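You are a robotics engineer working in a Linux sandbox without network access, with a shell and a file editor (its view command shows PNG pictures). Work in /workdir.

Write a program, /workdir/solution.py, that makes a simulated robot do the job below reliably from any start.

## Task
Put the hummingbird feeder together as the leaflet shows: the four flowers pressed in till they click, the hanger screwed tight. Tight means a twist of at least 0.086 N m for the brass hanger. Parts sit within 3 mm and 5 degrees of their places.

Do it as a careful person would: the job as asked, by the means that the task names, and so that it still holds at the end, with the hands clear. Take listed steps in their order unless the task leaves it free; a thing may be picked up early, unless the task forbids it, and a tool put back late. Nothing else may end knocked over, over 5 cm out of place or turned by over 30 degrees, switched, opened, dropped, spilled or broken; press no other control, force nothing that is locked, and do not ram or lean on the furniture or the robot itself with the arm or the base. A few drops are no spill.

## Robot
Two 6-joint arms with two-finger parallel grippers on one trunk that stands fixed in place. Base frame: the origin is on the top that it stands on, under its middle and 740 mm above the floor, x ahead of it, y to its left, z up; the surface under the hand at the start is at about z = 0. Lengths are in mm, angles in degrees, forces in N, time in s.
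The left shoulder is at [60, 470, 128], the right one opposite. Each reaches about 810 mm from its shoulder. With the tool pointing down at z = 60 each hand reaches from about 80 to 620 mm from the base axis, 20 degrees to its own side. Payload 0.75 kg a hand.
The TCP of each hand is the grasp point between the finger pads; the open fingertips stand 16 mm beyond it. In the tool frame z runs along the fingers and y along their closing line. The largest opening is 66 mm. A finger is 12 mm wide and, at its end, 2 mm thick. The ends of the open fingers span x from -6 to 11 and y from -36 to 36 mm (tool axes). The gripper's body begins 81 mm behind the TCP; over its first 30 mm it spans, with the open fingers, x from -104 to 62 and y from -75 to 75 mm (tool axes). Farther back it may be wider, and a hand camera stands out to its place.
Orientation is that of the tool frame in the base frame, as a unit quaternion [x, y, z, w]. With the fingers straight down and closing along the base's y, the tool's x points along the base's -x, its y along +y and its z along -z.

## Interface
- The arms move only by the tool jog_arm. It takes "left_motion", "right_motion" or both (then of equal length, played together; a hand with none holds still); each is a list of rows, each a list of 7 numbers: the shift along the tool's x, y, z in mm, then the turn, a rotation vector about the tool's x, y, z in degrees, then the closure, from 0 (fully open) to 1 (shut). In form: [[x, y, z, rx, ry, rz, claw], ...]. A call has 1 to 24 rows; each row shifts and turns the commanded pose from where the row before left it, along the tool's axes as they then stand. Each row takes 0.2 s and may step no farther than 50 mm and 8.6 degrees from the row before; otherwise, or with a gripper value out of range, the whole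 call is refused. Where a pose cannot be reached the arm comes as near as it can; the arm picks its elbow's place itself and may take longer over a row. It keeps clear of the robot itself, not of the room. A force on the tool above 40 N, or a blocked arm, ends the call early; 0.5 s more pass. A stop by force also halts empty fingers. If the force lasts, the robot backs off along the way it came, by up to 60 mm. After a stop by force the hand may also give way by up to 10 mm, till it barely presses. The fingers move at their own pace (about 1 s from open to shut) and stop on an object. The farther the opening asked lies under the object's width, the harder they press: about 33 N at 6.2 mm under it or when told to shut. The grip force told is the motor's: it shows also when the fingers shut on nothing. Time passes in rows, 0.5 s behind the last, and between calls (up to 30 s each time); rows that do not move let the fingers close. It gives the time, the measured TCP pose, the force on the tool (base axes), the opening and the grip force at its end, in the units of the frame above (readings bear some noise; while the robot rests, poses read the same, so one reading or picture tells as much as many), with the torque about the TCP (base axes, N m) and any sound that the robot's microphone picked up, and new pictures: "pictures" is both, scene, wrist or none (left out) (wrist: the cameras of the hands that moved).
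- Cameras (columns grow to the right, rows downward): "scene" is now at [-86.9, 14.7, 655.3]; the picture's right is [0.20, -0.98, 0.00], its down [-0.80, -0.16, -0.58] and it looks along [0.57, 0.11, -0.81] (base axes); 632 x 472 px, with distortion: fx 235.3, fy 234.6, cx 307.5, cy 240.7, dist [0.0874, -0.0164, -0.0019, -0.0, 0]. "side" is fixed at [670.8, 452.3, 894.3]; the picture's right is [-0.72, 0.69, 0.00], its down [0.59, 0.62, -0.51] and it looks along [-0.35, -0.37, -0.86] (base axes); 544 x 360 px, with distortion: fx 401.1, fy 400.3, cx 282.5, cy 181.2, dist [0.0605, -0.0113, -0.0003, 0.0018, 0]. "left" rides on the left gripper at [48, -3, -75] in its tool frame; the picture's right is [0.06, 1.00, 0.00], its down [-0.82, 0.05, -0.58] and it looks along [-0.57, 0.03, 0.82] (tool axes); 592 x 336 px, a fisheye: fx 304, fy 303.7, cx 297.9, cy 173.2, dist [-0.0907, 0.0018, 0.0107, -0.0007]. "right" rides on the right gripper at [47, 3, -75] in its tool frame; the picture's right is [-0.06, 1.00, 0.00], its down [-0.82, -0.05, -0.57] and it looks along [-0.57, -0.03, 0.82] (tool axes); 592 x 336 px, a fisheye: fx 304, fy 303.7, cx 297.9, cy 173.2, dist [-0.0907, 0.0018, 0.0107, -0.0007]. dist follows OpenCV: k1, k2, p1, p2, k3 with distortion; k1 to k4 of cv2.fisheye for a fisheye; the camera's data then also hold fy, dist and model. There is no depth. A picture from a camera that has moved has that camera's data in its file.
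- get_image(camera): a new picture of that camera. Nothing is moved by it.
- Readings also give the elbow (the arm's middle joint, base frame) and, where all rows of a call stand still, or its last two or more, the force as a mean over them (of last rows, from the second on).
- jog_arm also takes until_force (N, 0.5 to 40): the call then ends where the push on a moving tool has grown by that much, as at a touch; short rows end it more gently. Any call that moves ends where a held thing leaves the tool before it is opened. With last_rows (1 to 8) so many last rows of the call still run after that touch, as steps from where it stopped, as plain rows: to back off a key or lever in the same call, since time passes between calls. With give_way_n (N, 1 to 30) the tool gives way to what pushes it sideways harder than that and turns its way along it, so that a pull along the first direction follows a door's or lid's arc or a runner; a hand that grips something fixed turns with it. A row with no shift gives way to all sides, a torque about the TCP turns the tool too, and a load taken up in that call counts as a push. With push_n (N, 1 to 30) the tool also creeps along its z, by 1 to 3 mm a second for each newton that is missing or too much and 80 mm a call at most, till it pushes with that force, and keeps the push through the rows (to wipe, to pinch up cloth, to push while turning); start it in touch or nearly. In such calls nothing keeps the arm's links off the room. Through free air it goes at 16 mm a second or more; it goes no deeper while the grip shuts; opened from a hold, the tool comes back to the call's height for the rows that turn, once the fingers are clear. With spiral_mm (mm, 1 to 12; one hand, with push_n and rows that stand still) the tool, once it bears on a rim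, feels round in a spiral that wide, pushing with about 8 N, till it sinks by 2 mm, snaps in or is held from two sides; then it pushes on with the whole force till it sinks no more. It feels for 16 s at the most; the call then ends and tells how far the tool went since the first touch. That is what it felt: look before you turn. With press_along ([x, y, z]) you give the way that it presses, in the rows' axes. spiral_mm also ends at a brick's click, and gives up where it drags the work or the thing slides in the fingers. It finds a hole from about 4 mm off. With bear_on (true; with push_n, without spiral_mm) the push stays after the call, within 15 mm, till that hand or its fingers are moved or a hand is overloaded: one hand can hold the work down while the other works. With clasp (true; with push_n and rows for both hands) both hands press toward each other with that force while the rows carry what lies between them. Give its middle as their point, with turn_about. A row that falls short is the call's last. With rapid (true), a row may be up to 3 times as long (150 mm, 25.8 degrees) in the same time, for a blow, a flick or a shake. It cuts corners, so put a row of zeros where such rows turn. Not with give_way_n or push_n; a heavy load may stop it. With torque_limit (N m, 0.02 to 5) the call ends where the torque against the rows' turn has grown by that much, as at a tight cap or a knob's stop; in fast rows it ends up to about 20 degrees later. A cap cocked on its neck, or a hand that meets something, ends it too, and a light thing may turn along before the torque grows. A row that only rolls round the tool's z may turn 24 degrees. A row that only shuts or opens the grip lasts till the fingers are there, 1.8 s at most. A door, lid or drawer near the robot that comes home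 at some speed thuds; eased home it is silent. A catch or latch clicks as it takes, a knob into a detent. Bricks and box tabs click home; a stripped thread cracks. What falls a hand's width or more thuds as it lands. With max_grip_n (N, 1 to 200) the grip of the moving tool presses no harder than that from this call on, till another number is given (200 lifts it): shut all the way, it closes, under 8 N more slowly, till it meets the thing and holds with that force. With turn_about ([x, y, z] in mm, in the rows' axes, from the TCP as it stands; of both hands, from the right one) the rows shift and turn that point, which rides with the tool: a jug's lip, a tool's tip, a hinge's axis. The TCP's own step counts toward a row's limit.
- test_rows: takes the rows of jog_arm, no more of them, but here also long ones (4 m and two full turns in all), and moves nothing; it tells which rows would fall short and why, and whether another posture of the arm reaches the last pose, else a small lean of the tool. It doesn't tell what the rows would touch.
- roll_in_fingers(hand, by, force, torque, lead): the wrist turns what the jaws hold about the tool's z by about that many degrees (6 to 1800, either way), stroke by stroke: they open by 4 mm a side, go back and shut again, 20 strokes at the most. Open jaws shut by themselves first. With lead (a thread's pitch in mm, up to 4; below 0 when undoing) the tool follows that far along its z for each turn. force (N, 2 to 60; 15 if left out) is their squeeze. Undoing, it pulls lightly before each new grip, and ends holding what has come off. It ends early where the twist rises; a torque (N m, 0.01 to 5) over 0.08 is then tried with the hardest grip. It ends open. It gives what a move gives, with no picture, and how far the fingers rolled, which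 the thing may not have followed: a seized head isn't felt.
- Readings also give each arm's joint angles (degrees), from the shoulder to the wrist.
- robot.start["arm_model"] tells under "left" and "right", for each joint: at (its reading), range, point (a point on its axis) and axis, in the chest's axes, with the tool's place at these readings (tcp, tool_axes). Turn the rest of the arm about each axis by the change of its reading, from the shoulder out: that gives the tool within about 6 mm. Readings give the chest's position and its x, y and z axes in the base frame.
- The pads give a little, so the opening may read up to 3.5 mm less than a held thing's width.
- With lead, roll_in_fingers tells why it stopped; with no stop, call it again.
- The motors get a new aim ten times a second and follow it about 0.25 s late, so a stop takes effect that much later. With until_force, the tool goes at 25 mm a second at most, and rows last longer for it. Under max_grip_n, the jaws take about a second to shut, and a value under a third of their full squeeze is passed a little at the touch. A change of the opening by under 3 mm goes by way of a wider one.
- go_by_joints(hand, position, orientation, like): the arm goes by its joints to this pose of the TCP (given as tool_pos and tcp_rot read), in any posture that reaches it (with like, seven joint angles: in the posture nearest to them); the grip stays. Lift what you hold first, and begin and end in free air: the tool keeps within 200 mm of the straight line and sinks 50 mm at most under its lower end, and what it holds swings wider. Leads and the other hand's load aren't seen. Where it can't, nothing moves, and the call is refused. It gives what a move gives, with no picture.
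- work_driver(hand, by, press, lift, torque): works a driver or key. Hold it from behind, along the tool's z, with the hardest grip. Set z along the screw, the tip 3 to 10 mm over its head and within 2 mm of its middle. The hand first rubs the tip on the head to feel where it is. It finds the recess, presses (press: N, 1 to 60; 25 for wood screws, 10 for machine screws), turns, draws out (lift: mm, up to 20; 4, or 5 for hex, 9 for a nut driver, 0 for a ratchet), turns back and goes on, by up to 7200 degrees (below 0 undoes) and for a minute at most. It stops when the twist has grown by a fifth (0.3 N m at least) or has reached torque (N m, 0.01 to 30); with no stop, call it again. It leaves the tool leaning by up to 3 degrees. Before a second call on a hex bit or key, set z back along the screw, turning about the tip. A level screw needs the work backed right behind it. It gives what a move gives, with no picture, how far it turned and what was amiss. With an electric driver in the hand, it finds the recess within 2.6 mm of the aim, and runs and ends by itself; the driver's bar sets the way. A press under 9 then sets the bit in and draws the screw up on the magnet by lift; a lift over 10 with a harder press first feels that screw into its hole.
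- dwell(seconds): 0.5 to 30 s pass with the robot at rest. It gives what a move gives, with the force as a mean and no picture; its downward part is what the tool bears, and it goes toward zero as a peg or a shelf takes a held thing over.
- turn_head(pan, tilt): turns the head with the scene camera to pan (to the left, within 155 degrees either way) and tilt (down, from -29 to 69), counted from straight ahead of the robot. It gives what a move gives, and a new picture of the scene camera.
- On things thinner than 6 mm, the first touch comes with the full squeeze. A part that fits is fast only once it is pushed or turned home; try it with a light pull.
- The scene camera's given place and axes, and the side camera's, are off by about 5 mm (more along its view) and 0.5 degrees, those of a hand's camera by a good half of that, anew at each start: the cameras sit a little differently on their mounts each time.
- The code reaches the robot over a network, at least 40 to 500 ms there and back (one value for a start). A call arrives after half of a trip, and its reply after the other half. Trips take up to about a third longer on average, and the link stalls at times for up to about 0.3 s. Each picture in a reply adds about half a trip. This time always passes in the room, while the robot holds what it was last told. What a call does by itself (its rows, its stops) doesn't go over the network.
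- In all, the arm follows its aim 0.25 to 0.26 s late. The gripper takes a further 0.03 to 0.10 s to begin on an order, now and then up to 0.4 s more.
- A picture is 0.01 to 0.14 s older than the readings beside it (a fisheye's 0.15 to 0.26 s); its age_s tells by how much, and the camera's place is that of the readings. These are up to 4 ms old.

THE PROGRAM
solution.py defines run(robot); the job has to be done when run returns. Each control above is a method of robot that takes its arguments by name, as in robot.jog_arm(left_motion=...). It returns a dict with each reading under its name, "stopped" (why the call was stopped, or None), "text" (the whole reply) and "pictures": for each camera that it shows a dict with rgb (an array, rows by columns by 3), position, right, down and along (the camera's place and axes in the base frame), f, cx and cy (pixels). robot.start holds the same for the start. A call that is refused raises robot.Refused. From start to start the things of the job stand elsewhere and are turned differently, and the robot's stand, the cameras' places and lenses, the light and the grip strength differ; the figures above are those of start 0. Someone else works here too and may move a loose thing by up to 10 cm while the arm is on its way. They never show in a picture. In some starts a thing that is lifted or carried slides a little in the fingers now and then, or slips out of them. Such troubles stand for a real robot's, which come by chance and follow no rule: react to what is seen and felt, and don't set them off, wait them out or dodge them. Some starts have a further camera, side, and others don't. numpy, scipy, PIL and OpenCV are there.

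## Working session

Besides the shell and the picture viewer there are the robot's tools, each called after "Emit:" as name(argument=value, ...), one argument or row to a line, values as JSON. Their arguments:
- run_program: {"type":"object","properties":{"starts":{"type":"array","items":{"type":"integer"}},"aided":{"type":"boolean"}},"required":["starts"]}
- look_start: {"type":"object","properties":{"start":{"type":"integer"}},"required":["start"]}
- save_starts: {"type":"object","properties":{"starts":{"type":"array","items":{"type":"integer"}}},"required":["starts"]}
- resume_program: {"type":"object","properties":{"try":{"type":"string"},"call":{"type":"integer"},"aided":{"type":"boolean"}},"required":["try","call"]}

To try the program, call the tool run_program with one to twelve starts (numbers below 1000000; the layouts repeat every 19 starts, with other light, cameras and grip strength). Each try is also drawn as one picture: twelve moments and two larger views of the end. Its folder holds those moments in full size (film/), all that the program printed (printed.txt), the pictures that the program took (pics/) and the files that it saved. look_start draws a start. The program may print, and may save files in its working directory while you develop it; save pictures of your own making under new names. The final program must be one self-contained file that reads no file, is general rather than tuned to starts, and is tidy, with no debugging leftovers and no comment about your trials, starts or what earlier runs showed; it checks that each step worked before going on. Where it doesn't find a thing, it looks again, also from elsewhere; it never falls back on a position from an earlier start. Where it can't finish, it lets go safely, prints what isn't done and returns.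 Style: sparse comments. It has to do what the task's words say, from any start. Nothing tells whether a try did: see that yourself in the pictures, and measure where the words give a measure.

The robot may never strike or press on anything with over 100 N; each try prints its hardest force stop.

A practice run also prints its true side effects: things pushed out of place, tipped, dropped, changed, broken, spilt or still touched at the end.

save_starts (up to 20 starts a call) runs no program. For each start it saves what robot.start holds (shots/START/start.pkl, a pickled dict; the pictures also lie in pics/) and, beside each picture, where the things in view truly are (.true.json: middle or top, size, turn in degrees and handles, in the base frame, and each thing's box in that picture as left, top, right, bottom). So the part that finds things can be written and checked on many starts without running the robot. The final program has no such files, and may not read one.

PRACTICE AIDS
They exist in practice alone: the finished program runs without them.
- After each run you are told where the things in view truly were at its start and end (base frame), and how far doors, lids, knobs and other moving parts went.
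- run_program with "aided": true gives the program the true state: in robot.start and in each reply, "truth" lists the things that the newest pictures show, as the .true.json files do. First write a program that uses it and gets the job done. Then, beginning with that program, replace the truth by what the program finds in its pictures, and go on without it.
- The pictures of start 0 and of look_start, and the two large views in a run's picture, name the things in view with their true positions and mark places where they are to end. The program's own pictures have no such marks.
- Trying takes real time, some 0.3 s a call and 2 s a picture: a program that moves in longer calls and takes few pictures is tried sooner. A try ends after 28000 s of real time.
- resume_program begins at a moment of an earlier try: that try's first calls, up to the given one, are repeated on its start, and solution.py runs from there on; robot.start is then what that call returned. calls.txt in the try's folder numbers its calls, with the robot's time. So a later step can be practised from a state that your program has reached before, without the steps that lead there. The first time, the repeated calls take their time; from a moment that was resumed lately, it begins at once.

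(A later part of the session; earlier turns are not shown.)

```bash
cd /workdir && cat src/c_parts.py src/d_arm.py
```

```text
# ---------------------------------------------------------------- parts

@dataclass(eq=False)
class Grip:
    """A way to pinch a part on its axis, with the closing line square to that axis."""
    height: float       # on the part's axis
    pinch: tuple        # where that point lies in the tool frame
    width: float
    opening: float
    leans: tuple        # least and greatest angle between the tool and the part's axis
    cost: float = 0
    yaw: float = None   # of the hand against the part, where the part is not round there


@dataclass(eq=False)
class Kind:
    name: str
    shape: Shape
    outline: list       # (radius, height) of discs that wrap it
    footprint: tuple    # radii between which it shows its colour from above
    marks: tuple        # heights at which it shows most of that colour
    period: float       # it looks the same when turned by this
    grips: list
    tilts: tuple = (0,)     # at which it can rest; it is only ever laid down at the first two
    count: int = 1
    mouth: float = 0    # its height above the table where it first meets the feeder
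    seat: float = 0     # and where it ends
    max_lean: float = 40

    def __post_init__(self):
        self.radius = max(radius for radius, _ in self.outline)
        self.holds = [(grip, lean) for grip in self.grips for lean in range(grip.leans[0], grip.leans[1] + 1, 5)]

    def resting(self, point, tilt, yaw, spin=90):
        """Its pose with its middle over that point of a surface."""
        R = turn(UP, yaw) @ turn(EY, tilt) @ turn(UP, spin)
        return Pose(point - R @ self.shape.middle * LEVEL - min((self.shape.points @ R[2]).min(), 0) * UP, R)


@dataclass(eq=False)
class Thing:
    kind: Kind
    pose: Pose
    place: int = None   # its number in the calibration
    pushes: int = 0     # how often it has been pushed again for want of a click

    def __post_init__(self):
        self.shape = self.kind.shape


PLATE_TOP, BOARD_TOP = 12.5, 16.0
BOARD_HALF = np.array([105.0, 65.0])
PORTS = circle(47.9, 0, 4)
PERCH = circle(91.9, 13, 300)
SPOKE = rod([76, 0, 13], [88, 0, 13], 8)
PETAL = np.vstack([Pose([7.54, 0, 23.3], turn(EY, -5.3))(lathe((1, -0.67), (1, 0.67), n=32) * [7.22, 7.35, 1]),
                   circle(10.2, 18.2, 20)[[-2, -1, 0, 1, 2]], [[0, 0, 18.2], [0, 0, 22.25]]])
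BOARD = Shape('wood', [lattice([-1, 1], [-1, 1], [0, 1]) * [*BOARD_HALF, BOARD_TOP]])

BASIN = Kind('basin',
             Shape('red', drum=(75, 32), inset=Shape('yellow', [lathe((2.55, 49), (2.55, 77.8), n=16)]),
                   tubes=[(PERCH, 2.4)] + [(SPOKE @ turn(UP, 60 * k), 3.03) for k in range(6)]),
             outline=[(70, 0), (95, 15), (75, 31), (5, 78)], footprint=(86, 98), marks=(12,), period=60,
             grips=[Grip(63, (3, 0, 8), 5.5, 30, (-15, 30))])
COVER = Kind('cover',
             Shape('red', [lathe((73.4, 0), (74.8, 10.6), (72.4, PLATE_TOP), n=120), lathe((16.7, 11), (16.7, 28.7))],
                   rims=[(0, 0, 28.7, 3.65, -1)] + [(x, y, PLATE_TOP, 5.5, -1) for x, y, _ in PORTS]),
             outline=[(75, 0), (75, PLATE_TOP), (17, 28)], footprint=(0, 70), marks=(12,), period=90,
             grips=[Grip(22, (3, 0, 9), 33, 56, (-15, 15))], mouth=68, seat=19.6)
FLOWER = Kind('flower',
              Shape('yellow', [lathe((2.6, 0), (4.44, 2.36), (4.73, 9.1), n=24), lathe((10.1, 9.1), (10.05, 19), n=32)]
                    + [PETAL @ turn(UP, 72 * k) for k in range(5)], rims=[(0, 0, 20.4, 2.7, -1)]),
              outline=[(5, 0), (10, 9), (15, 19), (15, 24)], footprint=(0, 11), marks=(16,), period=72,
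              grips=[Grip(21.5, (3, 0, 10), 27, 46, (-90, 90)), Grip(21.5, (3.5, 0, 12.5), 27, 46, (-10, 10), cost=8),
                     Grip(12.5, (3.5, 0, 12.5), 20, 36, (105, 255))],
              tilts=(0, 74, 51, 180), count=4, mouth=32, seat=23)
CUP = Kind('ant guard cup',
           Shape('green', [lathe((20, 0), (23.8, 22))],
                 rims=[(0, 0, 22, 20.5, -1), (0, 0, 22, 7.5, 1), (0, 0, 22, 3.45, -1)]),
           outline=[(21, 0), (24, 22)], footprint=(0, 20), marks=(14,), period=20,
           grips=[Grip(15, (3, 0, 9), 45, 66, (-180, 175))], tilts=(0, 80, 180), mouth=77.5, seat=48.3)
RING = Grip(66, (0, 0, -4), 4.7, 36, (-30, 30), yaw=0)
HANGER = Kind('hanger',
              Shape('yellow', [lathe((9.1, 0), (9.1, 20.9), (2.14, 25.2), n=32)],
                    [(circle(14.9, 0, 120)[:, [0, 2, 1]] + 66.1 * UP, 2.43),
                     (rod([0, 0, 25.2], [0, 0, 51.2], 32), 2.14)],
                    top=[lathe((9.4, 20.9), (2.14, 25.2), n=32)]),
              outline=[(9, 0), (9, 25), (5, 42), (17, 66), (12, 83)], footprint=(0, 8), marks=(12, 66), period=180,
              grips=[RING, Grip(35, (3.5, 0, 12), 4.3, 30, (-135, -45), yaw=90),
                     Grip(34, (3.5, 0, 12), 4.3, 30, (55, 135), yaw=90)],
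              tilts=(0, 96), mouth=77.5, seat=70.3, max_lean=0)
FINGERTIPS = Grip(23, (3.7, 0, 16), 0, 10, (0, 0))
STEPS = (COVER, FLOWER, CUP, HANGER)
COVER_ON_BASIN = Shape('red', COVER.shape.hulls, [(PERCH - COVER.seat * UP, 2.4)], COVER.shape.rims, (75, PLATE_TOP),
                       Shape('yellow', [BASIN.shape.inset.points - COVER.seat * UP]))


def turned_right(view, kind, found):
    """The fit of the basin or the cover, turned onto its spokes or ports if they show clearly somewhere else."""
    if kind is BASIN:
        spokes = np.vstack([circle(r, 14, 6) for r in (79, 82, 85, 87)])
        red, other = np.vstack([spokes, spokes]), np.vstack([spokes @ turn(UP, 5), spokes @ turn(UP, -5)])
    elif kind is COVER:
        red, other = ((PORTS[:, None] + circle(r, PLATE_TOP, 12)).reshape(-1, 3) for r in (7.5, 3.5))
    else:
        return found
    spins = np.arange(-kind.period / 2, kind.period / 2, 1.5)
    red, other = (view.project((found.pose * Pose(R=turn(UP, spins)))(points)) for points in (red, other))
    step = np.clip(view.sample(view.channel('red'), red) - view.sample(view.channel('red'), other), -0.1, 0.1)
    clarity = (step * view.shows(red) * view.shows(other)).sum(axis=1)
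    if clarity.max() < 0.5 + 1.3 * clarity[abs(spins) < 2].max():
        return found
    return fit(view, found.shape, found.pose * upright([0, 0, 0], spins[np.argmax(clarity)]), reach=6, spin=3)


def locate(view, thing, radius, shift=0, **options):
    """The thing's fit near where it was; if that is poor, the best one within that radius."""
    guess = thing.pose.shifted(shift)
    found = fit(view, thing.shape, guess, **options)
    if found.good(0.8):
        return found
    spins = range(0, 180, 15) if thing.kind is HANGER and guess.tilt < 20 else [0]
    guesses = [guess * upright([0, 0, 0], spin) for spin in spins]
    return max(found, search(view, thing.shape, guesses, radius, **options), key=Fit.merit)


def guesses_toward(view, kind, point, tilt, support, any_spin):
    """Poses of that tilt in which the part, at about that height, would show its colour toward the point."""
    eye, spins = view.pose.p, np.arange(0, kind.period, 22.5)
    if tilt % 180:
        turns = zip(*combinations(np.arange(0, 360, 22.5), spins[::2] if kind is FLOWER or any_spin else 90))
    else:
        turns = ((0, spin) for spin in spins)
    return [pose.shifted(eye + (point - eye) * (mark[2] - eye[2]) / (point[2] - eye[2]) - mark)
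            for pose in (kind.resting(support * UP, tilt, yaw, spin) for yaw, spin in turns)
            for mark in pose(np.outer(kind.marks, UP))]


def recognise(view, kinds, point, room, fallen):
    """The (kind, fit) that best explains the colour seen toward that point, if any does.

    What has fallen may lean on other things in any way."""
    best, best_score = None, 0.25
    for kind in kinds:
        big = kind.radius > 50
        trials = [(tilt, support, False) for tilt in kind.tilts for support in room.supports(point, 45)]
        if fallen and kind is not BASIN and room.touches(Pose(point), balls(-10 * UP, kind.radius + 40)):
            trials += [(tilt, 15, True) for tilt in range(0, 50 if big else 181, 20)]
        for tilt, support, leaning in trials:
            guesses = guesses_toward(view, kind, point, tilt, support, leaning)
            found = search(view, kind.shape, guesses, 30 if big else 12, keep=10 if tilt % 180 else 3, yaw=12,
                           tilt=12 if leaning else 8 if big else 2, slack=(15, 15, 15 if big or leaning else 2))
            score = found.share * (1 if kind is BASIN else view.overlap(kind.shape, found.pose)) - 0.1 * leaning
            if leaning:
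                lowest = found.pose(kind.shape.points)[:, 2].min()
                rests = room.touches(found.pose, balls(kind.shape.points, 12)) and lowest > -8
            else:
                rests = support in room.supports(found.pose(kind.shape.middle), 3)
            if found.good(0.6, 30) and score > best_score and rests:
                best, best_score = (kind, turned_right(view, kind, found)), score
    return best


# ---------------------------------------------------------------- arms

# By joint, in degrees: how far friction lets it trail its aim, how far it sags at full stretch, how far it may misread.
BAND = np.array([0.25, 0.14, 0.19, 0.05, 0.05, 0.23])
SAG = np.array([0.0, 1.55, 0.7, 0.3, 0.27, 0.0])
BIAS_SPREAD = np.array([1.2, 0.8, 0.8, 3.0, 2.0, 2.5])
STIFFNESS = np.array([43, 265, 227, 10.4, 37, 10.4]) * 1e3 * np.radians(1) ** 2
OPENING = 66.0
SIGHT = unit([-0.42, 0, 0.89])

# One finger in the tool frame, with y counted from its pad: the corners of its tip, then those of its root.
FINGER = np.array([[-1.2, 0, 16], [8.7, 0, 16], [8.7, 1.83, 16], [-1.2, 1.83, 16],
                   [-28.85, 7.7, -60], [17, 7.7, -40], [19.75, 26.65, -40], [-28.85, 26.65, -60]])
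KNUCKLE = lathe((10.6, 4), (10.6, 29), n=24)[:, [0, 2, 1]] + [14, 0, -46]


def hand_turn(yaw, lean=0.0):
    """Fingers down with the camera facing the way of yaw; lean swings the tips that way too."""
    return turn(UP, yaw) @ turn(EY, 180 - lean)


def both_fingers(points, width):
    return [(points + width / 2 * EY) * [1, side, 1] for side in (1, -1)]


def fingers(width):
    return Shape('dark', both_fingers(FINGER, width) + both_fingers(KNUCKLE, width))


def balls(points, radius):
    points = np.reshape(points, (-1, 3))
    return np.c_[points, np.full(len(points), radius)]


def hand_balls(*widths):
    """Balls (x, y, z, radius) that outline the hand at these openings."""
    edges = FINGER[:4] + np.reshape([0, 0.08, 0.17, 0.3, 0.5, 0.75, 1], (-1, 1, 1)) * (FINGER[4:] - FINGER[:4])
    body = [balls(lattice(np.linspace(-104, 62, 8), np.linspace(-75, 75, 7), -81), 10), balls([48, 0, -75], 27),
            balls(lattice(np.linspace(-104, 62, 4), np.linspace(-75, 75, 4), -125), 14), balls([0, 0, -190], 55)]
    return np.vstack(body + [balls(both_fingers(edges, width), 0) for width in widths]
                     + [balls(both_fingers(KNUCKLE.mean(axis=0), width), 16) for width in widths])


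class Chain:
    """Nominal kinematics of one arm, with all joints at zero when it points straight up."""

    def __init__(self, model, chest):
        points = np.array(model['point']) + chest
        self.shoulder = points[1]
        upper, fore = points[3] - points[1], points[5] - points[3]
        self.bend = angle(upper, UP) * np.sign(upper[:2] @ (upper + fore)[:2]) - model['at'][1]
        self.upper, self.fore, self.hand = norm(upper), norm(fore), norm(np.array(model['tcp']) + chest - points[5])
        self.low, self.high = np.delete(model['range'], 2, axis=0).T
        self.low[2] = self.bend + 3

    def frames(self, q):
        q = np.moveaxis(q, -1, 0)
        R1 = turn(UP, q[0])
        R3 = R1 @ turn(EY, q[1] + q[2])
        R5 = R3 @ turn(UP, q[3]) @ turn(EY, q[4])
        elbow = self.shoulder + self.upper * (R1 @ turn(EY, q[1] + self.bend))[..., 2]
        wrist = elbow + self.fore * R3[..., 2]
        axes = [UP, R1[..., 1], R1[..., 1], R3[..., 2], R5[..., 1], R5[..., 2]]
        points = [self.shoulder, self.shoulder, elbow, wrist, wrist, wrist]
        return Pose(wrist + self.hand * R5[..., 2], R5 @ turn(UP, q[5])), axes, points

    def pose(self, q):
        return self.frames(q)[0]

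    def jacobian(self, q, point):
        _, axes, points = self.frames(q)
        return np.radians(np.c_[np.cross(axes, point - np.array(points)), axes].T)

    def sag(self, q):
        pose, axes, points = self.frames(q)
        links = (points[1], points[2], 0.8, 2), (points[2], points[3], 0.9, 4), (points[3], pose.p, 0.9, 6)
        load = sum(mass * np.cross(axes, (root + end) / 2 - np.array(points))[:, 2] * (np.arange(6) < joints)
                   for root, end, mass, joints in links)
        return SAG * load / [1, 1160, 495, 90, 90, 1]

    def band(self, q):
        return BAND + 0.5 * abs(self.sag(q))

    def joints(self, pose, roll_near=0.0):
        """Joint angles for the pose; out of reach, those that point the stretched arm at it."""
        wrist = pose.p - self.hand * pose.axis - self.shoulder
        a, b, d = self.upper, self.fore, norm(wrist)
        swivel = heading(wrist)
        lift = angle(wrist, UP) - arccos((a * a + d * d - b * b) / (2 * a * d)) - self.bend
        elbow = arccos((d * d - a * a - b * b) / (2 * a * b)) + self.bend
        W = transpose(turn(UP, swivel) @ turn(EY, lift + elbow)) @ pose.R
        roll = roll_near + wrap(180 - heading(W[..., 2, :]) - roll_near)
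        return np.stack([swivel, lift, elbow, heading(W[..., 2]), angle(W[..., 2], UP), roll], axis=-1)

    def allows(self, q, margin=0):
        return ((q > self.low + margin) & (q < self.high - margin)).all(axis=-1)

    def strain(self, pose):
        """A cost that grows toward the arm's limits and is infinite beyond."""
        q = self.joints(pose)
        cost = ((q[..., 3] / 60) ** 2 + (q[..., 5] / 100) ** 2 + (excess(45, q[..., 4]) / 12) ** 2
                + (excess(self.bend + 45, q[..., 2]) / 10) ** 2)
        return np.where(self.allows(q, np.array([20, 4, 21, 55, 7, 15])) & (q[..., 4] > 15), cost, np.inf)

    def within_reach(self, pose):
        wrist = pose.p - self.hand * pose.axis - self.shoulder
        reach = np.sqrt(excess((self.upper + self.fore - 6) ** 2, wrist[..., 2] ** 2))
        return pose.shifted(-unit(wrist * LEVEL) * excess(norm(wrist * LEVEL), reach)[..., None])


class Arm:
    """One arm. q is what its joints read, aim what they were told, and bias how far they truly lie from q."""

    def __init__(self, robot, side, both):
        self.robot, self.side, self.both = robot, side, both
        self.chain = Chain(robot.start['arm_model'][side], np.array(robot.start['chest position']))
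        self.home = Pose(self.chain.shoulder + [240, 0, 100], hand_turn(0))
        self.bias, self.trim, self.play = np.zeros((3, 6))
        self.opening, self.clicks = OPENING, 0
        self.held = self.grip = self.in_hand = None
        self.read(robot.start)
        self.aim, self.in_step = self.q + self.chain.sag(self.q), False
        self.told_mount = self.mount = self.chain.pose(self.q).inv() * View(robot.start['pictures'][side]).pose

    def read(self, reply):
        tool = Pose(reply[self.side + '_tool_pos'], Rotation.from_quat(reply[self.side + '_tcp_rot']).as_matrix())
        self.q = self.chain.joints(tool)
        self.width = reply[self.side + '_grip_width']
        self.twist = -tool.axis @ reply[self.side + '_torque']

    def take(self, reply):
        heard = str(reply.get('heard'))
        self.clicks += heard.count('snap') - heard.count('pop')
        for arm in self.both:
            arm.read(reply)

    @property
    def pose(self):
        return self.chain.pose(self.q + self.bias)

    @property
    def holding(self):
        return self.opening == 0 and self.width > max(2, self.grip.width - 12)

    def balls(self):
        """The outline of the hand and what it holds, in the tool frame."""
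        load = [balls(self.in_hand(lathe(*self.held.kind.outline, n=16)), 0)] if self.held else []
        return np.vstack([hand_balls(max(self.width, self.opening))] + load)

    def rows_to(self, aim):
        rolls = np.array_equal(aim[:5], self.aim[:5])
        for n in range(1, 200):
            poses = self.chain.pose(np.linspace(self.aim, aim, n + 1))
            steps = poses[:-1].inv() * poses[1:]
            turns = np.degrees(log(steps.R))
            if norm(steps.p).max() < 42 and norm(turns).max() < (20 if rolls else 8):
                return np.c_[steps.p, turns].round(4).tolist()

    def send(self, aims, wait=2):
        """Runs the command through these joint angles, then lets some rows pass."""
        rows = []
        for aim in aims:
            rows += self.rows_to(aim)
            self.play, self.aim = self.within_band(self.play + aim - self.aim, aim), aim
        rows = [row + [1 - self.opening / OPENING] for row in rows + [[0] * 6] * wait]
        for first in range(0, len(rows), 24):
            reply = self.robot.jog_arm(**{self.side + '_motion': rows[first:first + 24]})
            self.take(reply)
            if reply['stopped'] or 'out of reach' in reply['text']:
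                self.aim = self.q + self.chain.sag(self.q) * ('now the measured one' not in reply['text'])
                self.in_step = False
                raise Setback(f"the {self.side} arm stopped: {reply['stopped'] or 'out of reach'}")

    def within_band(self, play, q):
        return np.clip(play, -self.chain.band(q), self.chain.band(q))

    def resting_aim(self, q):
        return q + self.trim + self.chain.sag(q)

    def follow(self, path, wait=2, learn=True):
        """Leads the joints along the path, ahead of their friction and sag."""
        aims, play, last = [], self.play, self.q
        for q in path - self.bias:
            moved = abs(q - last) > 0.04
            play, last = np.where(moved, self.chain.band(q) * np.sign(q - last), play), np.where(moved, q, last)
            aims.append(self.resting_aim(q) + play)
        self.send(aims, wait)
        if learn:
            self.trim = self.trim + 0.5 * np.clip(path[-1] - self.bias - self.q, -0.8, 0.8)

    def line(self, pose, step=10, wait=2, learn=True):
        error = self.pose.error_to(pose)
        n = int(max(norm(error[:3]) / step, np.degrees(norm(error[3:])) / 5)) + 1
        path = self.chain.joints(self.pose.moved(np.linspace(0, error, n + 1)[1:]), self.q[5])
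        if not self.chain.allows(path - self.bias).all() or abs(path[-1, 3] - self.q[3]) > 120:
            raise Setback(f'the {self.side} arm cannot reach')
        self.follow(path, wait, learn)

    def settle(self, pose, within):
        for leniency in (1, 1, 1.4, 1.8, 2.2, 2.6):
            error = self.pose.error_to(pose)
            if norm(error[:3]) < within * leniency and np.degrees(norm(error[3:])) < 2 * leniency:
                break
            self.line(pose)

    def turn_joints(self, change, rows=1):
        """Turns only these joints, so that the others stay stuck where they are."""
        slack = (self.chain.band(self.aim) * np.sign(change) - self.play) * (change != 0)
        self.send(np.linspace(self.aim + slack, self.aim + slack + change, rows + 1)[1:])

    def nudge(self, point, shift):
        """Shifts a point that rides with the hand sideways by the two light wrist joints, which stick least."""
        goal, local = point + shift, self.pose.inv()(point)
        for _ in range(3):
            point = self.pose(local)
            if norm((goal - point)[:2]) < 0.3:
                break
            J = self.chain.jacobian(self.q + self.bias, point)[:2, 3:5]
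            self.turn_joints(np.r_[0, 0, 0, np.linalg.solve(J.T @ J + 0.1 * np.eye(2), J.T @ (goal - point)[:2]), 0])

    def dip_per_degree(self, point):
        return self.chain.jacobian(self.q + self.bias, point)[:3, 1]

    def dip(self, point, depth):
        self.turn_joints(np.r_[0, -depth / self.dip_per_degree(point)[2], 0, 0, 0, 0], rows=4)

    def pushing_aim(self, q, force):
        """The aim that makes the hand at q press straight down with that force."""
        return self.resting_aim(q) - force * self.chain.jacobian(q, self.chain.pose(q).p)[2] / STIFFNESS

    def press(self, force):
        self.send(np.linspace(self.aim, self.pushing_aim(self.q, force), 4)[1:], wait=1)

    def open(self, width):
        self.opening = width
        self.send([], wait=1)

    def go_home_by_joints(self):
        """Also makes the command known again after a stop."""
        aim = self.chain.joints(self.home)
        self.take(self.robot.go_by_joints(hand=self.side, position=self.home.p.tolist(),
                                          orientation=Rotation.from_matrix(self.home.R).as_quat().tolist(),
                                          like=np.insert(aim, 2, 0).tolist()))
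        self.aim, self.trim, self.in_step = aim, np.zeros(6), True
        self.play = self.within_band(aim - self.resting_aim(self.q), aim)

    def look(self):
        view = View(self.robot.get_image(camera=self.side)['pictures'][self.side])
        view.q, view.pose = self.q, self.pose * self.mount
        return view.without([(fingers(self.width), self.pose)])

    def find_fingers(self):
        """Sets the camera's place on the hand by where it sees the open fingers."""
        view = View(self.robot.get_image(camera=self.side)['pictures'][self.side])
        view.pose = self.told_mount
        view.hidden[:] = 255
        view.hidden[:215, 90:-90] = view.hidden[:300, 200:-200] = 0
        found = fit(view, fingers(self.width), Pose(), reach=24, slack=3, tilt=0.3, spin=0.3)
        if found.good():
            self.mount = found.pose.inv() * self.told_mount


class Calibration:
    """Learns both arms' joint biases from their views of big parts that stand on the table."""

    def __init__(self, arms):
        self.arms, self.places, self.sights = arms, [], []
        for arm in arms:
            arm.bias = np.zeros(6)

    def add(self, thing, sights):
        """Takes (arm, view, fit) triples of one moment; False if they contradict the earlier ones and are left out."""
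        seen, kept = sights[0][2].pose, len(self.sights)
        if thing.place is None or norm((seen.p - thing.pose.p)[:2]) > 25:
            thing.place = len(self.places)
            self.places.append(np.array([*seen.p[:2], seen.yaw]))
        middle = Pose(thing.shape.middle)
        for arm, view, found in sights:
            weight = np.linalg.inv(found.spread(view) + np.diag(np.square([0.5] * 3 + [0.003] * 3)))
            in_hand = arm.mount * view.pose.inv() * found.pose * middle
            self.sights.append((arm, view.q, in_hand, middle, weight, thing.place))
        agreed = self.solve() < 250
        if not agreed:
            del self.sights[kept:]
            self.solve()
        for arm, view, _ in sights:
            view.pose = arm.chain.pose(view.q + arm.bias) * arm.mount
        return agreed

    def pose(self, place):
        return upright([*self.places[place][:2], 0], self.places[place][2])

    def solve(self):
        """Gives the worst view's squared misfit."""
        n = 12 + 3 * len(self.places)
        for _ in range(5):
            H, g, worst = np.diag(np.r_[np.tile(BIAS_SPREAD, 2) ** -2.0, np.full(n - 12, 1e-6)]), np.zeros(n), 0
            g[:12] = -H[:12, :12] @ np.concatenate([arm.bias for arm in self.arms])
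            for arm, q, in_hand, middle, weight, place in self.sights:
                seen = arm.chain.pose(q + arm.bias) * in_hand
                error = seen.error_to(self.pose(place) * middle)
                J = np.zeros((6, n))
                first = 6 * self.arms.index(arm)
                J[:, first:first + 6] = arm.chain.jacobian(q + arm.bias, seen.p)
                J[[0, 1, 5], 12 + 3 * place + np.arange(3)] = -1, -1, -np.radians(1)
                misfit = error @ weight @ error
                weighted = J.T @ weight / np.sqrt(1 + misfit / 20)
                H, g, worst = H + weighted @ J, g + weighted @ error, max(worst, misfit)
            step = np.linalg.solve(H, g)
            for k, arm in enumerate(self.arms):
                arm.bias = arm.bias + step[6 * k:6 * k + 6]
            self.places = [place + move for place, move in zip(self.places, step[12:].reshape(-1, 3))]
        return worst
```

```bash
cd /workdir && cat src/e_room.py src/f_plan.py
```

```text
# ---------------------------------------------------------------- the table

CELL = 3.0
LEANING = 0.45   # the leaflet leans back by more than this
VIEWPOINTS = ((10, 0), (35, 0), (25, 40), (25, -40))   # lean and yaw of a hand that looks for a part
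XS, YS = np.arange(-30, 1000, CELL), np.arange(-780, 780, CELL)


def from_above(view, image, z):
    return view.sample(image, view.project(lattice(XS, YS, z)).reshape(len(XS), len(YS), 2))


def square(size):
    return np.ones((int(size / CELL),) * 2, np.uint8)


def pressure(gaps, margin):
    return (excess(margin, gaps) ** 2).sum(axis=-1)


class Room:
    """What stands where, and how the hands can move among it."""

    def __init__(self, arms):
        self.arms = arms
        self.loose, self.feeder = [], []
        self.board = self.table = self.tall = None
        # The trunk and the arms' feet, as (x, y, radius, top).
        self.fixtures = [(0, 0, 45, 900)]
        self.fixtures += [(*arm.chain.shoulder[:2], *size) for arm in arms for size in ((105, 30), (65, 175))]

    @property
    def things(self):
        return self.feeder + self.loose

    @property
    def base(self):
        """What the next part goes on."""
        return self.feeder[:2][-1]

    def partner(self, arm):
        return self.arms[1 - self.arms.index(arm)]

    def place(self, thing, pose):
        """Notes a thing's new pose; the parts of the feeder move as one."""
        change = pose * thing.pose.inv()
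        for part in self.feeder if thing in self.feeder else []:
            part.pose = change * part.pose
        thing.pose = pose

    def fitted(self, kind):
        return [part for part in self.feeder if part.kind is kind]

    def seats(self, kind):
        points = self.feeder[1].pose(PORTS) if kind is FLOWER else [self.feeder[0].pose.p]
        return [Pose(point * LEVEL + kind.seat * UP) for point in points
                if all(norm((point - part.pose.p) * LEVEL) > 20 for part in self.fitted(kind))]

    def started(self, thing):
        """True for a flower in a port or the hanger on the rod, which have yet to be made fast."""
        kind, pose = thing.kind, thing.pose
        return (kind in (FLOWER, HANGER) and len(self.feeder) > 1 and pose.tilt < 15 and pose.p[2] < kind.mouth - 2
                and any(norm((pose.p - seat.p) * [1, 1, 0.5]) < 7 for seat in self.seats(kind)))

    def supports(self, point, doubt):
        outside = self.from_board(point[None])[0] - 4
        heights = [0] * bool(outside > -doubt) + [BOARD_TOP] * bool(outside < doubt)
        if len(self.feeder) > 1 and norm((point - self.feeder[0].pose.p) * LEVEL) < 80 + doubt:
            heights += [FLOWER.mouth] + [kind.seat + 2 for kind in STEPS[1:] if self.seats(kind)][:1]
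        return heights

    def chart(self, view):
        """Finds the table top, and takes wide stretches that are not plain table (the leaflet, the wall) as tall."""
        shades = np.log(cv2.GaussianBlur(view.rgb, (0, 0), 1) + 0.1 * view.light)
        slope = np.hypot(*np.gradient(shades, axis=(0, 1))).max(axis=2)
        usual = np.median(view.sample(slope, view.project(lattice(range(120, 480, 10), range(-300, 300, 10), 0))))
        labels = ndimage.label(cv2.morphologyEx(np.uint8(slope < max(3 * usual, 0.015)), cv2.MORPH_OPEN, disc(7)))[0]
        plain = np.uint8(labels == 1 + np.argmax(np.bincount(labels.ravel())[1:])) * np.uint8(255)
        outline = cv2.convexHull(cv2.findNonZero(from_above(view, plain, 0)))
        self.table = cv2.fillConvexPoly(np.zeros((len(XS), len(YS)), np.uint8), outline, 1)
        other = from_above(view, ~plain & ~view.hidden, 0) > 127
        for thing in self.things:
            other &= np.hypot(XS[:, None] - thing.pose.p[0], YS - thing.pose.p[1]) > thing.kind.radius
        tall = cv2.erode(cv2.morphologyEx(np.uint8(other), cv2.MORPH_OPEN, square(270)), disc(5))
        tall[XS < 400] = 0
        self.tall = np.minimum(cv2.distanceTransform(1 - tall, cv2.DIST_L2, 5) * CELL, 500)

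    def find_board(self, view):
        wood = np.uint8(from_above(view, view.mask('wood'), BOARD_TOP) > 127) & self.table & (self.tall > 0)
        wood = cv2.morphologyEx(cv2.morphologyEx(wood, cv2.MORPH_CLOSE, disc(7)), cv2.MORPH_OPEN, disc(17))
        outlines = cv2.findContours(wood, cv2.RETR_EXTERNAL, cv2.CHAIN_APPROX_SIMPLE)[0]
        for outline in sorted(outlines, key=cv2.contourArea):
            corners = np.array([XS[0], YS[0]]) + CELL * cv2.boxPoints(cv2.minAreaRect(outline))[:, ::-1]
            sides = np.array(sorted(np.diff(corners[:3], axis=0), key=norm, reverse=True))
            if abs(norm(sides) - 2 * BOARD_HALF).max() < 45:
                self.board = upright([*corners.mean(axis=0), 0], heading(sides[0]))
                self.refit_board(view)

    def refit_board(self, view):
        options = dict(slack=(8, 8, 0.3), tilt=0.2, spin=2)
        fits = fit(view, BOARD, self.board, **options), search(view, BOARD, [self.board], 20, **options)
        found = max(fits, key=Fit.merit)
        if found.good(0.5, 60):
            self.board = upright(found.pose.p * LEVEL, found.pose.yaw)

    def from_tall(self, points):
        if self.tall is None:
            return np.full(points.shape[:-1], 500.0)
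        cells = (points[..., 1::-1] - [YS[0], XS[0]]) / CELL
        return View.sample(self.tall, cells.reshape(-1, *cells.shape[-2:]), outside=500).reshape(points.shape[:-1])

    def from_board(self, points):
        if self.board is None:
            return np.full(points.shape[:-1], 500.0)
        outside = abs(self.board.inv()(points)[..., :2]) - BOARD_HALF
        return norm(excess(outside)) + np.minimum(outside.max(axis=-1), 0)

    def leads(self, view, kind):
        """Points toward which the view shows a patch like that kind's, the clearest first."""
        inner, outer = kind.footprint
        ticks = np.arange(-int(outer / CELL) - 8, int(outer / CELL) + 9) * CELL
        r = np.hypot(ticks, ticks[:, None])
        core, guard = (r >= inner) & (r <= outer), (r > outer + 10) & (r < outer + 22)
        colour = from_above(view, view.mask(kind.shape.colour) & ~view.hidden, kind.marks[0])
        score = cv2.filter2D(np.float32(colour) / 255, -1, core / core.sum() - guard / guard.sum())
        score *= self.table & (self.tall > 0) & (XS[:, None] < 700)
        points = []
        while score.max() > 0.15 and len(points) < 9:
            i, j = np.unravel_index(np.argmax(score), score.shape)
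            points.append(np.array([XS[i], YS[j], kind.marks[0]]))
            score[np.hypot(XS[:, None] - XS[i], YS - YS[j]) < outer + 12] = 0
        return points

    def isolate(self, view, thing):
        """The view without whatever might be taken for that thing or might hide it."""
        others = [(other.kind.shape, other.pose) for other in self.things if other not in [thing] + self.feeder[:2]]
        return view.without([(shape, pose) for shape, pose in others if thing.shape.colour in ('red', shape.colour)])

    def unexplained(self, view, kinds, margin):
        """The view without the known things of those kinds' colour; the basin and the cover may lie on each other."""
        colour = kinds[0].shape.colour
        pieces = [(shape, thing.pose) for thing in self.things for shape in (thing.kind.shape, thing.kind.shape.inset)]
        alike = [(shape, pose) for shape, pose in pieces if shape and shape.colour == colour != 'red']
        return view.without(alike, margin)

    def gaps(self, poses, outline, ignore=None):
        """For each pose of this outline of balls: its gap to the table, then to each thing in the room."""
        points, radii = np.float32(poses(outline[:, :3])), outline[:, 3]
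        x, y, z = np.moveaxis(points, -1, 0)

        def gap(level, top):
            return (np.maximum(level, z - top) - radii).min(axis=-1)

        def to_post(cx, cy, radius, top):
            return gap(np.hypot(x - cx, y - cy) - radius, top)

        gaps = [gap(-np.inf, 0), gap(self.from_tall(points - LEANING * z[..., None] * EX) - 8, 290),
                gap(self.from_board(points), BOARD_TOP)] + [to_post(*fixture) for fixture in self.fixtures]
        for thing in self.things:
            if thing is not ignore and not (ignore in self.feeder and thing in self.feeder):
                discs = [(r, *thing.pose(height * UP)) for r, height in thing.kind.outline]
                slant = norm(thing.pose.axis[:2])
                gaps.append(np.min([to_post(cx, cy, r, cz + r * slant) for r, cx, cy, cz in discs], axis=0))
        return np.stack(gaps, axis=-1)

    def touches(self, pose, outline):
        return self.gaps(pose, outline)[2:].min() < 0

    def on_feeder(self, thing):
        return norm((thing.pose(thing.shape.points) - self.feeder[0].pose.p) * LEVEL).min() < BASIN.radius

    def gap_to_partner(self, arm, poses, outline):
        other = self.partner(arm)
        hand, (_, _, joints) = other.balls(), other.chain.frames(other.q + other.bias)
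        body = np.vstack([np.c_[other.pose(hand[:, :3]), hand[:, 3]], balls(rod(joints[2], joints[3], 8), 45)])
        if other.held:
            body = np.vstack([body - [0, 0, sinking, 0] for sinking in (0, 20, 40)])
        distance, nearest = cKDTree(body[:, :3]).query(poses(outline[:, :3]))
        return (distance - body[nearest, 3] - outline[:, 3]).min(axis=-1)[..., None]

    def travel(self, arm, goal):
        """Goes up, across and down; no higher than needed, so that what slips does not fall far."""
        chain, outline = arm.chain, arm.balls()
        start, end = arm.q + arm.bias, chain.joints(goal)
        if not chain.allows(end - arm.bias, 1.5):
            raise Setback(f'the {arm.side} arm cannot reach')
        ends = chain.pose(np.array([start, end]))
        all_known = len(self.things) == 1 + sum(kind.count for kind in STEPS)
        floor = 25 if arm.held and all_known else 115
        routes = []
        for height in range(0, 331, 22):
            raised = chain.within_reach(ends.shifted(excess(height, ends.p[:, 2:]) * UP))
            tops = chain.joints(raised, np.array([start[5], end[5]]))
            way = np.linspace(*tops, 16), np.linspace(start, tops[0], 4), np.linspace(end, tops[1], 4)
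            poses = chain.pose(np.vstack(way))
            gaps = np.c_[self.gaps(poses, outline, arm.held), self.gap_to_partner(arm, poses, outline)]
            across, legs, given = gaps[:16].min(axis=0), gaps[16:].min(axis=0), gaps[[16, 20]].min(axis=0)
            cost = (height + pressure(across[:1], floor) + pressure(across[1:], 28)
                    + 10 * pressure(legs, np.minimum(given, 15)))
            clear = np.minimum(across, legs + 3) > np.minimum(given - 2, 0)
            if clear.all() and chain.allows(tops - arm.bias, 1.5).all():
                routes.append((cost, [top for top, q in zip(tops, (start, end)) if abs(top - q).max() > 0.1] + [end]))
        if not routes:
            raise Setback(f'no clear way for the {arm.side} arm')
        arm.follow(np.array(min(routes, key=lambda route: route[0])[1]))

    def face(self, arm, point, distance, lean, yaw=0):
        """Brings the hand's camera to look at the point, as nearly from that side as there is room."""
        yaws, leans, farther = combinations(np.arange(-90, 91, 15), np.arange(-30, 56, 5), [0, 35, 70])
        R = hand_turn(heading(point - arm.chain.shoulder) + yaws, leans)
        hands = Pose(point - apply(R, arm.mount.p + np.outer(distance + farther, SIGHT)), R)
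        gaps = np.c_[self.gaps(hands, arm.balls(), arm.held), self.gap_to_partner(arm, hands, arm.balls())]
        sight = balls(arm.mount.p + np.outer(np.linspace(0, distance - 35, 12), SIGHT), 0)
        cost = (arm.chain.strain(hands) + ((leans - lean) / 8) ** 2 + ((yaws - yaw) / 25) ** 2 + (farther / 30) ** 2
                + pressure(gaps[:, :1], 110) / 50 + pressure(gaps[:, 1:], 40) / 50
                + pressure(self.gap_to_partner(arm, hands, sight), 20) / 20)
        cost[(gaps.min(axis=1) < 8) | (gaps[:, -1] < 25)] = np.inf
        if np.isinf(cost.min()):
            raise Setback(f'the {arm.side} hand has no room to look')
        self.travel(arm, hands[np.argmin(cost)])

    def park(self, *arms):
        """The hand that is farther from the feeder leaves first."""
        for arm in sorted(arms, key=lambda arm: -sum(norm(arm.pose.p - part.pose.p) for part in self.feeder)):
            if abs(arm.q + arm.bias - arm.chain.joints(arm.home)).max() > 8:
                self.travel(arm, arm.home)
            if not arm.in_step:
                arm.go_home_by_joints()
            if not arm.grip:
                arm.opening = OPENING


class Finder:
    """Keeps the room up to date: the head camera gives leads, and a hand's camera follows them up."""

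    def __init__(self, robot, room):
        self.robot, self.room = robot, room
        self.calibration = Calibration(room.arms)
        self.hints, self.viewpoint = [], VIEWPOINTS[0]
        self.basin_seen = self.fallen = False

    def missing(self, kinds):
        if BASIN in kinds:
            return [] if self.basin_seen else [BASIN]
        return [kind for kind in kinds if sum(thing.kind is kind for thing in self.room.things) < kind.count]

    def forget(self, thing):
        if thing in self.room.feeder:
            self.basin_seen, self.room.feeder[0].place = False, None
        elif thing in self.room.loose:
            self.room.loose.remove(thing)
        self.hints.append((thing.kind, thing.pose(thing.shape.middle)))

    def survey(self, needed, groups=([BASIN], [COVER], [CUP], [FLOWER, HANGER])):
        room = self.room
        room.park(*room.arms)
        view = View(self.robot.turn_head(pan=0, tilt=55)['pictures']['scene']).without_robot()
        room.chart(view)
        if room.board is None:
            room.find_board(view)
        for thing in room.feeder[:1] + room.loose:
            held = any(arm.held is thing for arm in room.arms)
            if not (held or room.started(thing) or self.still_there(view, thing)):
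                self.forget(thing)
        hints, self.hints = self.hints, []
        for kinds in groups:
            for point in self.places_to_look(view, kinds, [point for kind, point in hints if kind in kinds], needed):
                if not self.missing(kinds):
                    break
                self.inspect(point, kinds)
            if not room.feeder:
                raise Setback('the basin is not to be seen')

    def still_there(self, view, thing):
        marks = view.project(thing.pose(np.outer(thing.kind.marks, UP)))
        return any(norm(view.project(point) - marks).min() < 8 for point in self.room.leads(view, thing.kind))

    def places_to_look(self, view, kinds, hints, needed):
        room = self.room
        for point in room.leads(room.unexplained(view, kinds, 5), kinds[-1]):
            if room.unexplained(view, kinds, 6).shows(view.project([point]))[0]:
                yield point
        yield from hints
        if room.board is not None and HANGER in kinds:
            yield from room.board([[-55, 0, 30], [55, 0, 30]])
        for point in sorted(lattice(range(150, 601, 150), range(-450, 451, 150), 15), key=lambda p: norm(p - 300 * EX)):
            if BASIN not in kinds and (needed not in kinds or any(thing.kind is needed for thing in room.loose)):
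                break
            if room.from_tall(point[None])[0] > 0 and room.gaps(Pose(point), balls(20 * UP, 0))[3:8].min() > 20:
                yield point

    def inspect(self, point, kinds):
        room = self.room
        arm = min(room.arms, key=lambda arm: norm(point - arm.chain.shoulder) + 1000 * bool(arm.held))
        lean, yaw = self.viewpoint
        room.face(arm, point, *((290, 30) if BASIN in kinds else (240, lean)), yaw)
        view = arm.look()
        if room.from_board(point[None])[0] < 80:
            room.refit_board(view)
        while self.missing(kinds):
            rest = room.unexplained(view, kinds, 3)
            spots = [spot for spot in room.leads(rest, self.missing(kinds)[-1])
                     if angle(spot - view.pose.p, point - view.pose.p) < 26]
            sightings = (recognise(rest, self.missing(kinds), spot, room, self.fallen) for spot in spots[:4])
            kind, found = next(filter(None, sightings), (None, None))
            if kind is None:
                break
            if kind is not BASIN:
                room.loose.append(Thing(kind, found.pose))
            elif not room.feeder:
                room.feeder.append(Thing(kind, upright(found.pose.p * LEVEL, found.pose.yaw)))
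            self.basin_seen |= kind is BASIN
            self.register(room.feeder[0] if kind is BASIN else room.loose[-1], [(arm, view, found)])

    def register(self, thing, sights):
        """Takes a thing's pose from (arm, view, fit) triples; True if they also served to calibrate the arms."""
        for _, _, found in sights:
            spin = (found.pose.inv() * thing.pose).yaw
            found.pose = found.pose * upright([0, 0, 0], spin - wrap(spin, thing.kind.period))
        pose = sights[0][2].pose
        on_table = thing.kind is BASIN or thing.kind is COVER and pose.p[2] < 8 and pose.tilt < 4
        used = on_table and self.calibration.add(thing, sights)
        if on_table:
            pose = self.calibration.pose(thing.place) if used else upright(pose.p * LEVEL, pose.yaw)
        self.room.place(thing, pose)
        return used

    def calibrate(self):
        """Each hand looks at its own fingers, then both look at the basin together from several sides."""
        room = self.room
        room.park(*room.arms)
        for arm in room.arms:
            arm.find_fingers()
        room.feeder, self.basin_seen, self.calibration = [], False, Calibration(room.arms)
        self.survey(None, [[BASIN]])
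        basin = room.feeder[0]
        for yaw, lean in ((0, 30), (-35, 35), (35, 25)):
            for arm in room.arms:
                room.face(arm, basin.pose(20 * UP), 290, lean, yaw)
            views = [(arm, arm.look()) for arm in room.arms]
            sights = [(arm, view, turned_right(view, BASIN, locate(view, basin, 120, tilt=8))) for arm, view in views]
            if not all(found.good(0.6, 100) for _, _, found in sights) or not self.register(basin, sights):
                raise Setback('the views of the basin do not agree')


# ---------------------------------------------------------------- planning

REGRASP = 16


def hand_on(grip, pose, R):
    """The hand, turned by R, that has the part at this pose in that grip."""
    return Pose(pose(grip.height * UP) - R @ np.array(grip.pinch, float), R)


def stance(pose):
    return 0 if pose.tilt < 10 else 180 if pose.tilt > 170 else pose.tilt


class Planner:
    """Chooses the arm, the hold and, where no hold suits both ends, a place on the table to regrasp at."""

    def __init__(self, room):
        self.room = room
        self.daring = 0
        self.random = np.random.default_rng(0)

    def opening(self, grip):
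        return grip.opening - (grip.opening - grip.width) * self.daring / 35

    def ways(self, thing, pose, placing=False, back=60):
        """By arm and hold: the cost of the easiest hand that has the thing at this pose, and that hand."""
        kind, tilt = thing.kind, stance(pose)
        if tilt % 180:
            yaws, tilts = heading(pose.axis) + np.array([180, 0]), np.array([tilt, -tilt])
        else:
            yaws, tilts = pose.yaw + np.arange(0, 360, 15), np.full(24, tilt)
        leans = wrap(np.array([[lean] for _, lean in kind.holds]) + tilts)
        R = hand_turn(yaws, leans)
        hands = Pose([hand_on(grip, pose, turns).p for (grip, _), turns in zip(kind.holds, R)], R)
        chains = [arm.chain for arm in self.room.arms]
        costs = np.array([(chain.strain(hands) + chain.strain(hands.backed(back))) / 2 for chain in chains])
        costs += np.where(abs(leans) < 60, (leans / 14) ** 2, np.inf) + self.daring * self.random.random(costs.shape)
        for grip in kind.grips:
            rows = np.array([[other is grip] for other, _ in kind.holds])
            if grip.yaw is not None and not placing and (grip is RING or not tilt):
                costs[:, rows & (abs(wrap(yaws - heading(pose.R[:, 1]) + 90 - grip.yaw, 180)) > 14)] = np.inf
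            rows = rows & np.isfinite(costs).any(axis=0)
            if rows.any():
                gaps = self.room.gaps(hands[rows], hand_balls(self.opening(grip), grip.width), thing)
                costs[:, rows] += np.where((gaps[:, 0] > -1.5) & (gaps[:, 1:].min(axis=1) > -self.daring / 3),
                                           12 * np.exp(-excess(gaps[:, 1:]) / 5).sum(axis=1) + grip.cost, np.inf)
        return costs.min(axis=2), hands[np.arange(len(leans)), costs.argmin(axis=2)]

    def can_take(self, thing):
        return np.isfinite(self.ways(thing, thing.pose)[0].min())

    def free_spots(self, thing):
        """A few well spread places with room for the thing and a leaning hand."""
        spots = lattice(range(190, 480, 20), range(-340, 341, 20), 0)
        gaps = self.room.gaps(Pose(spots), balls(-100 * UP, thing.kind.radius), thing)[:, 1:].min(axis=1)
        score = np.where(gaps > 25, np.minimum(gaps, 110) - 0.1 * norm(spots - thing.pose.p), -np.inf)
        for _ in range(5):
            if np.isfinite(score.max()):
                spot = spots[np.argmax(score)]
                score[norm(spots - spot) < 130] = -np.inf
                yield spot

    def stages(self, thing):
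        """Poses to let go of it in, each with the costs of putting it there and of taking it up again."""
        kind = thing.kind
        for spot in self.free_spots(thing):
            for tilt in kind.tilts[:2]:
                for yaw in range(0, 360, 30) if tilt else [0]:
                    again = self.ways(thing, kind.resting(spot, tilt, yaw), placing=True)[0]
                    # A part that rests on its side also settles there when let go a little beyond level.
                    for release in (tilt, 100) if 0 < tilt < 90 else [tilt]:
                        pose = kind.resting(spot, release, yaw)
                        yield (pose, *self.ways(thing, pose, placing=True), again + 20 * (kind is FLOWER and not tilt))

    def plan(self, thing, seats, start, regrasp=False):
        """Given the costs at the start: the arm, the hold, the next pose, its hand, and whether that is a seat."""
        kind = thing.kind
        too_steep = np.where([abs(lean) > kind.max_lean for _, lean in kind.holds], np.inf, 0)
        targets = []
        for seat in seats:
            costs, hands = self.ways(thing, seat, placing=True, back=kind.mouth - kind.seat + 35)
            targets.append((seat, costs + too_steep, hands))
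        onward = np.array([costs for _, costs, _ in targets])
        if regrasp or (start + onward).min() > REGRASP:
            stages = list(self.stages(thing))
            targets += [stage[:3] for stage in stages]
            direct = onward
            put, take = (np.reshape([stage[k] for stage in stages], (-1, *start.shape)) for k in (1, 3))
            for _ in range(3):
                rest = REGRASP + (take + onward.min(axis=0)).min(axis=(1, 2), initial=np.inf)
                onward = np.concatenate([direct, put + rest[:, None, None]])
            onward[:len(seats)] += 1000 * regrasp
        total = start + onward
        if np.isinf(total.min()):
            raise Setback(f'no way to handle the {kind.name}')
        target, arm, hold = np.unravel_index(np.argmin(total), total.shape)
        return arm, hold, targets[target][0], targets[target][2][arm, hold], target < len(seats)

    def basin_spot(self, basin):
        """The free place for the basin that both arms reach best, and how far it and the present one fall short."""
        spots = np.vstack([lattice(range(140, 480, 10), range(-250, 251, 10), 0), basin.pose.p * LEVEL])
        gaps = self.room.gaps(Pose(spots), balls(-200 * UP, BASIN.radius), basin)[:, 1:].min(axis=1)
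        left, right = (norm((spots - arm.chain.shoulder) * LEVEL) for arm in self.room.arms)
        lack = excess(right, 505) + 0.7 * excess(left, 525) + 2 * excess(215, norm(spots)) + 100 * (gaps < -5)
        best = np.argmin(np.where(gaps > 12, lack + 0.3 * excess(35, gaps) + 0.05 * (left + right), np.inf))
        return spots[best], lack[best], lack[-1]
```

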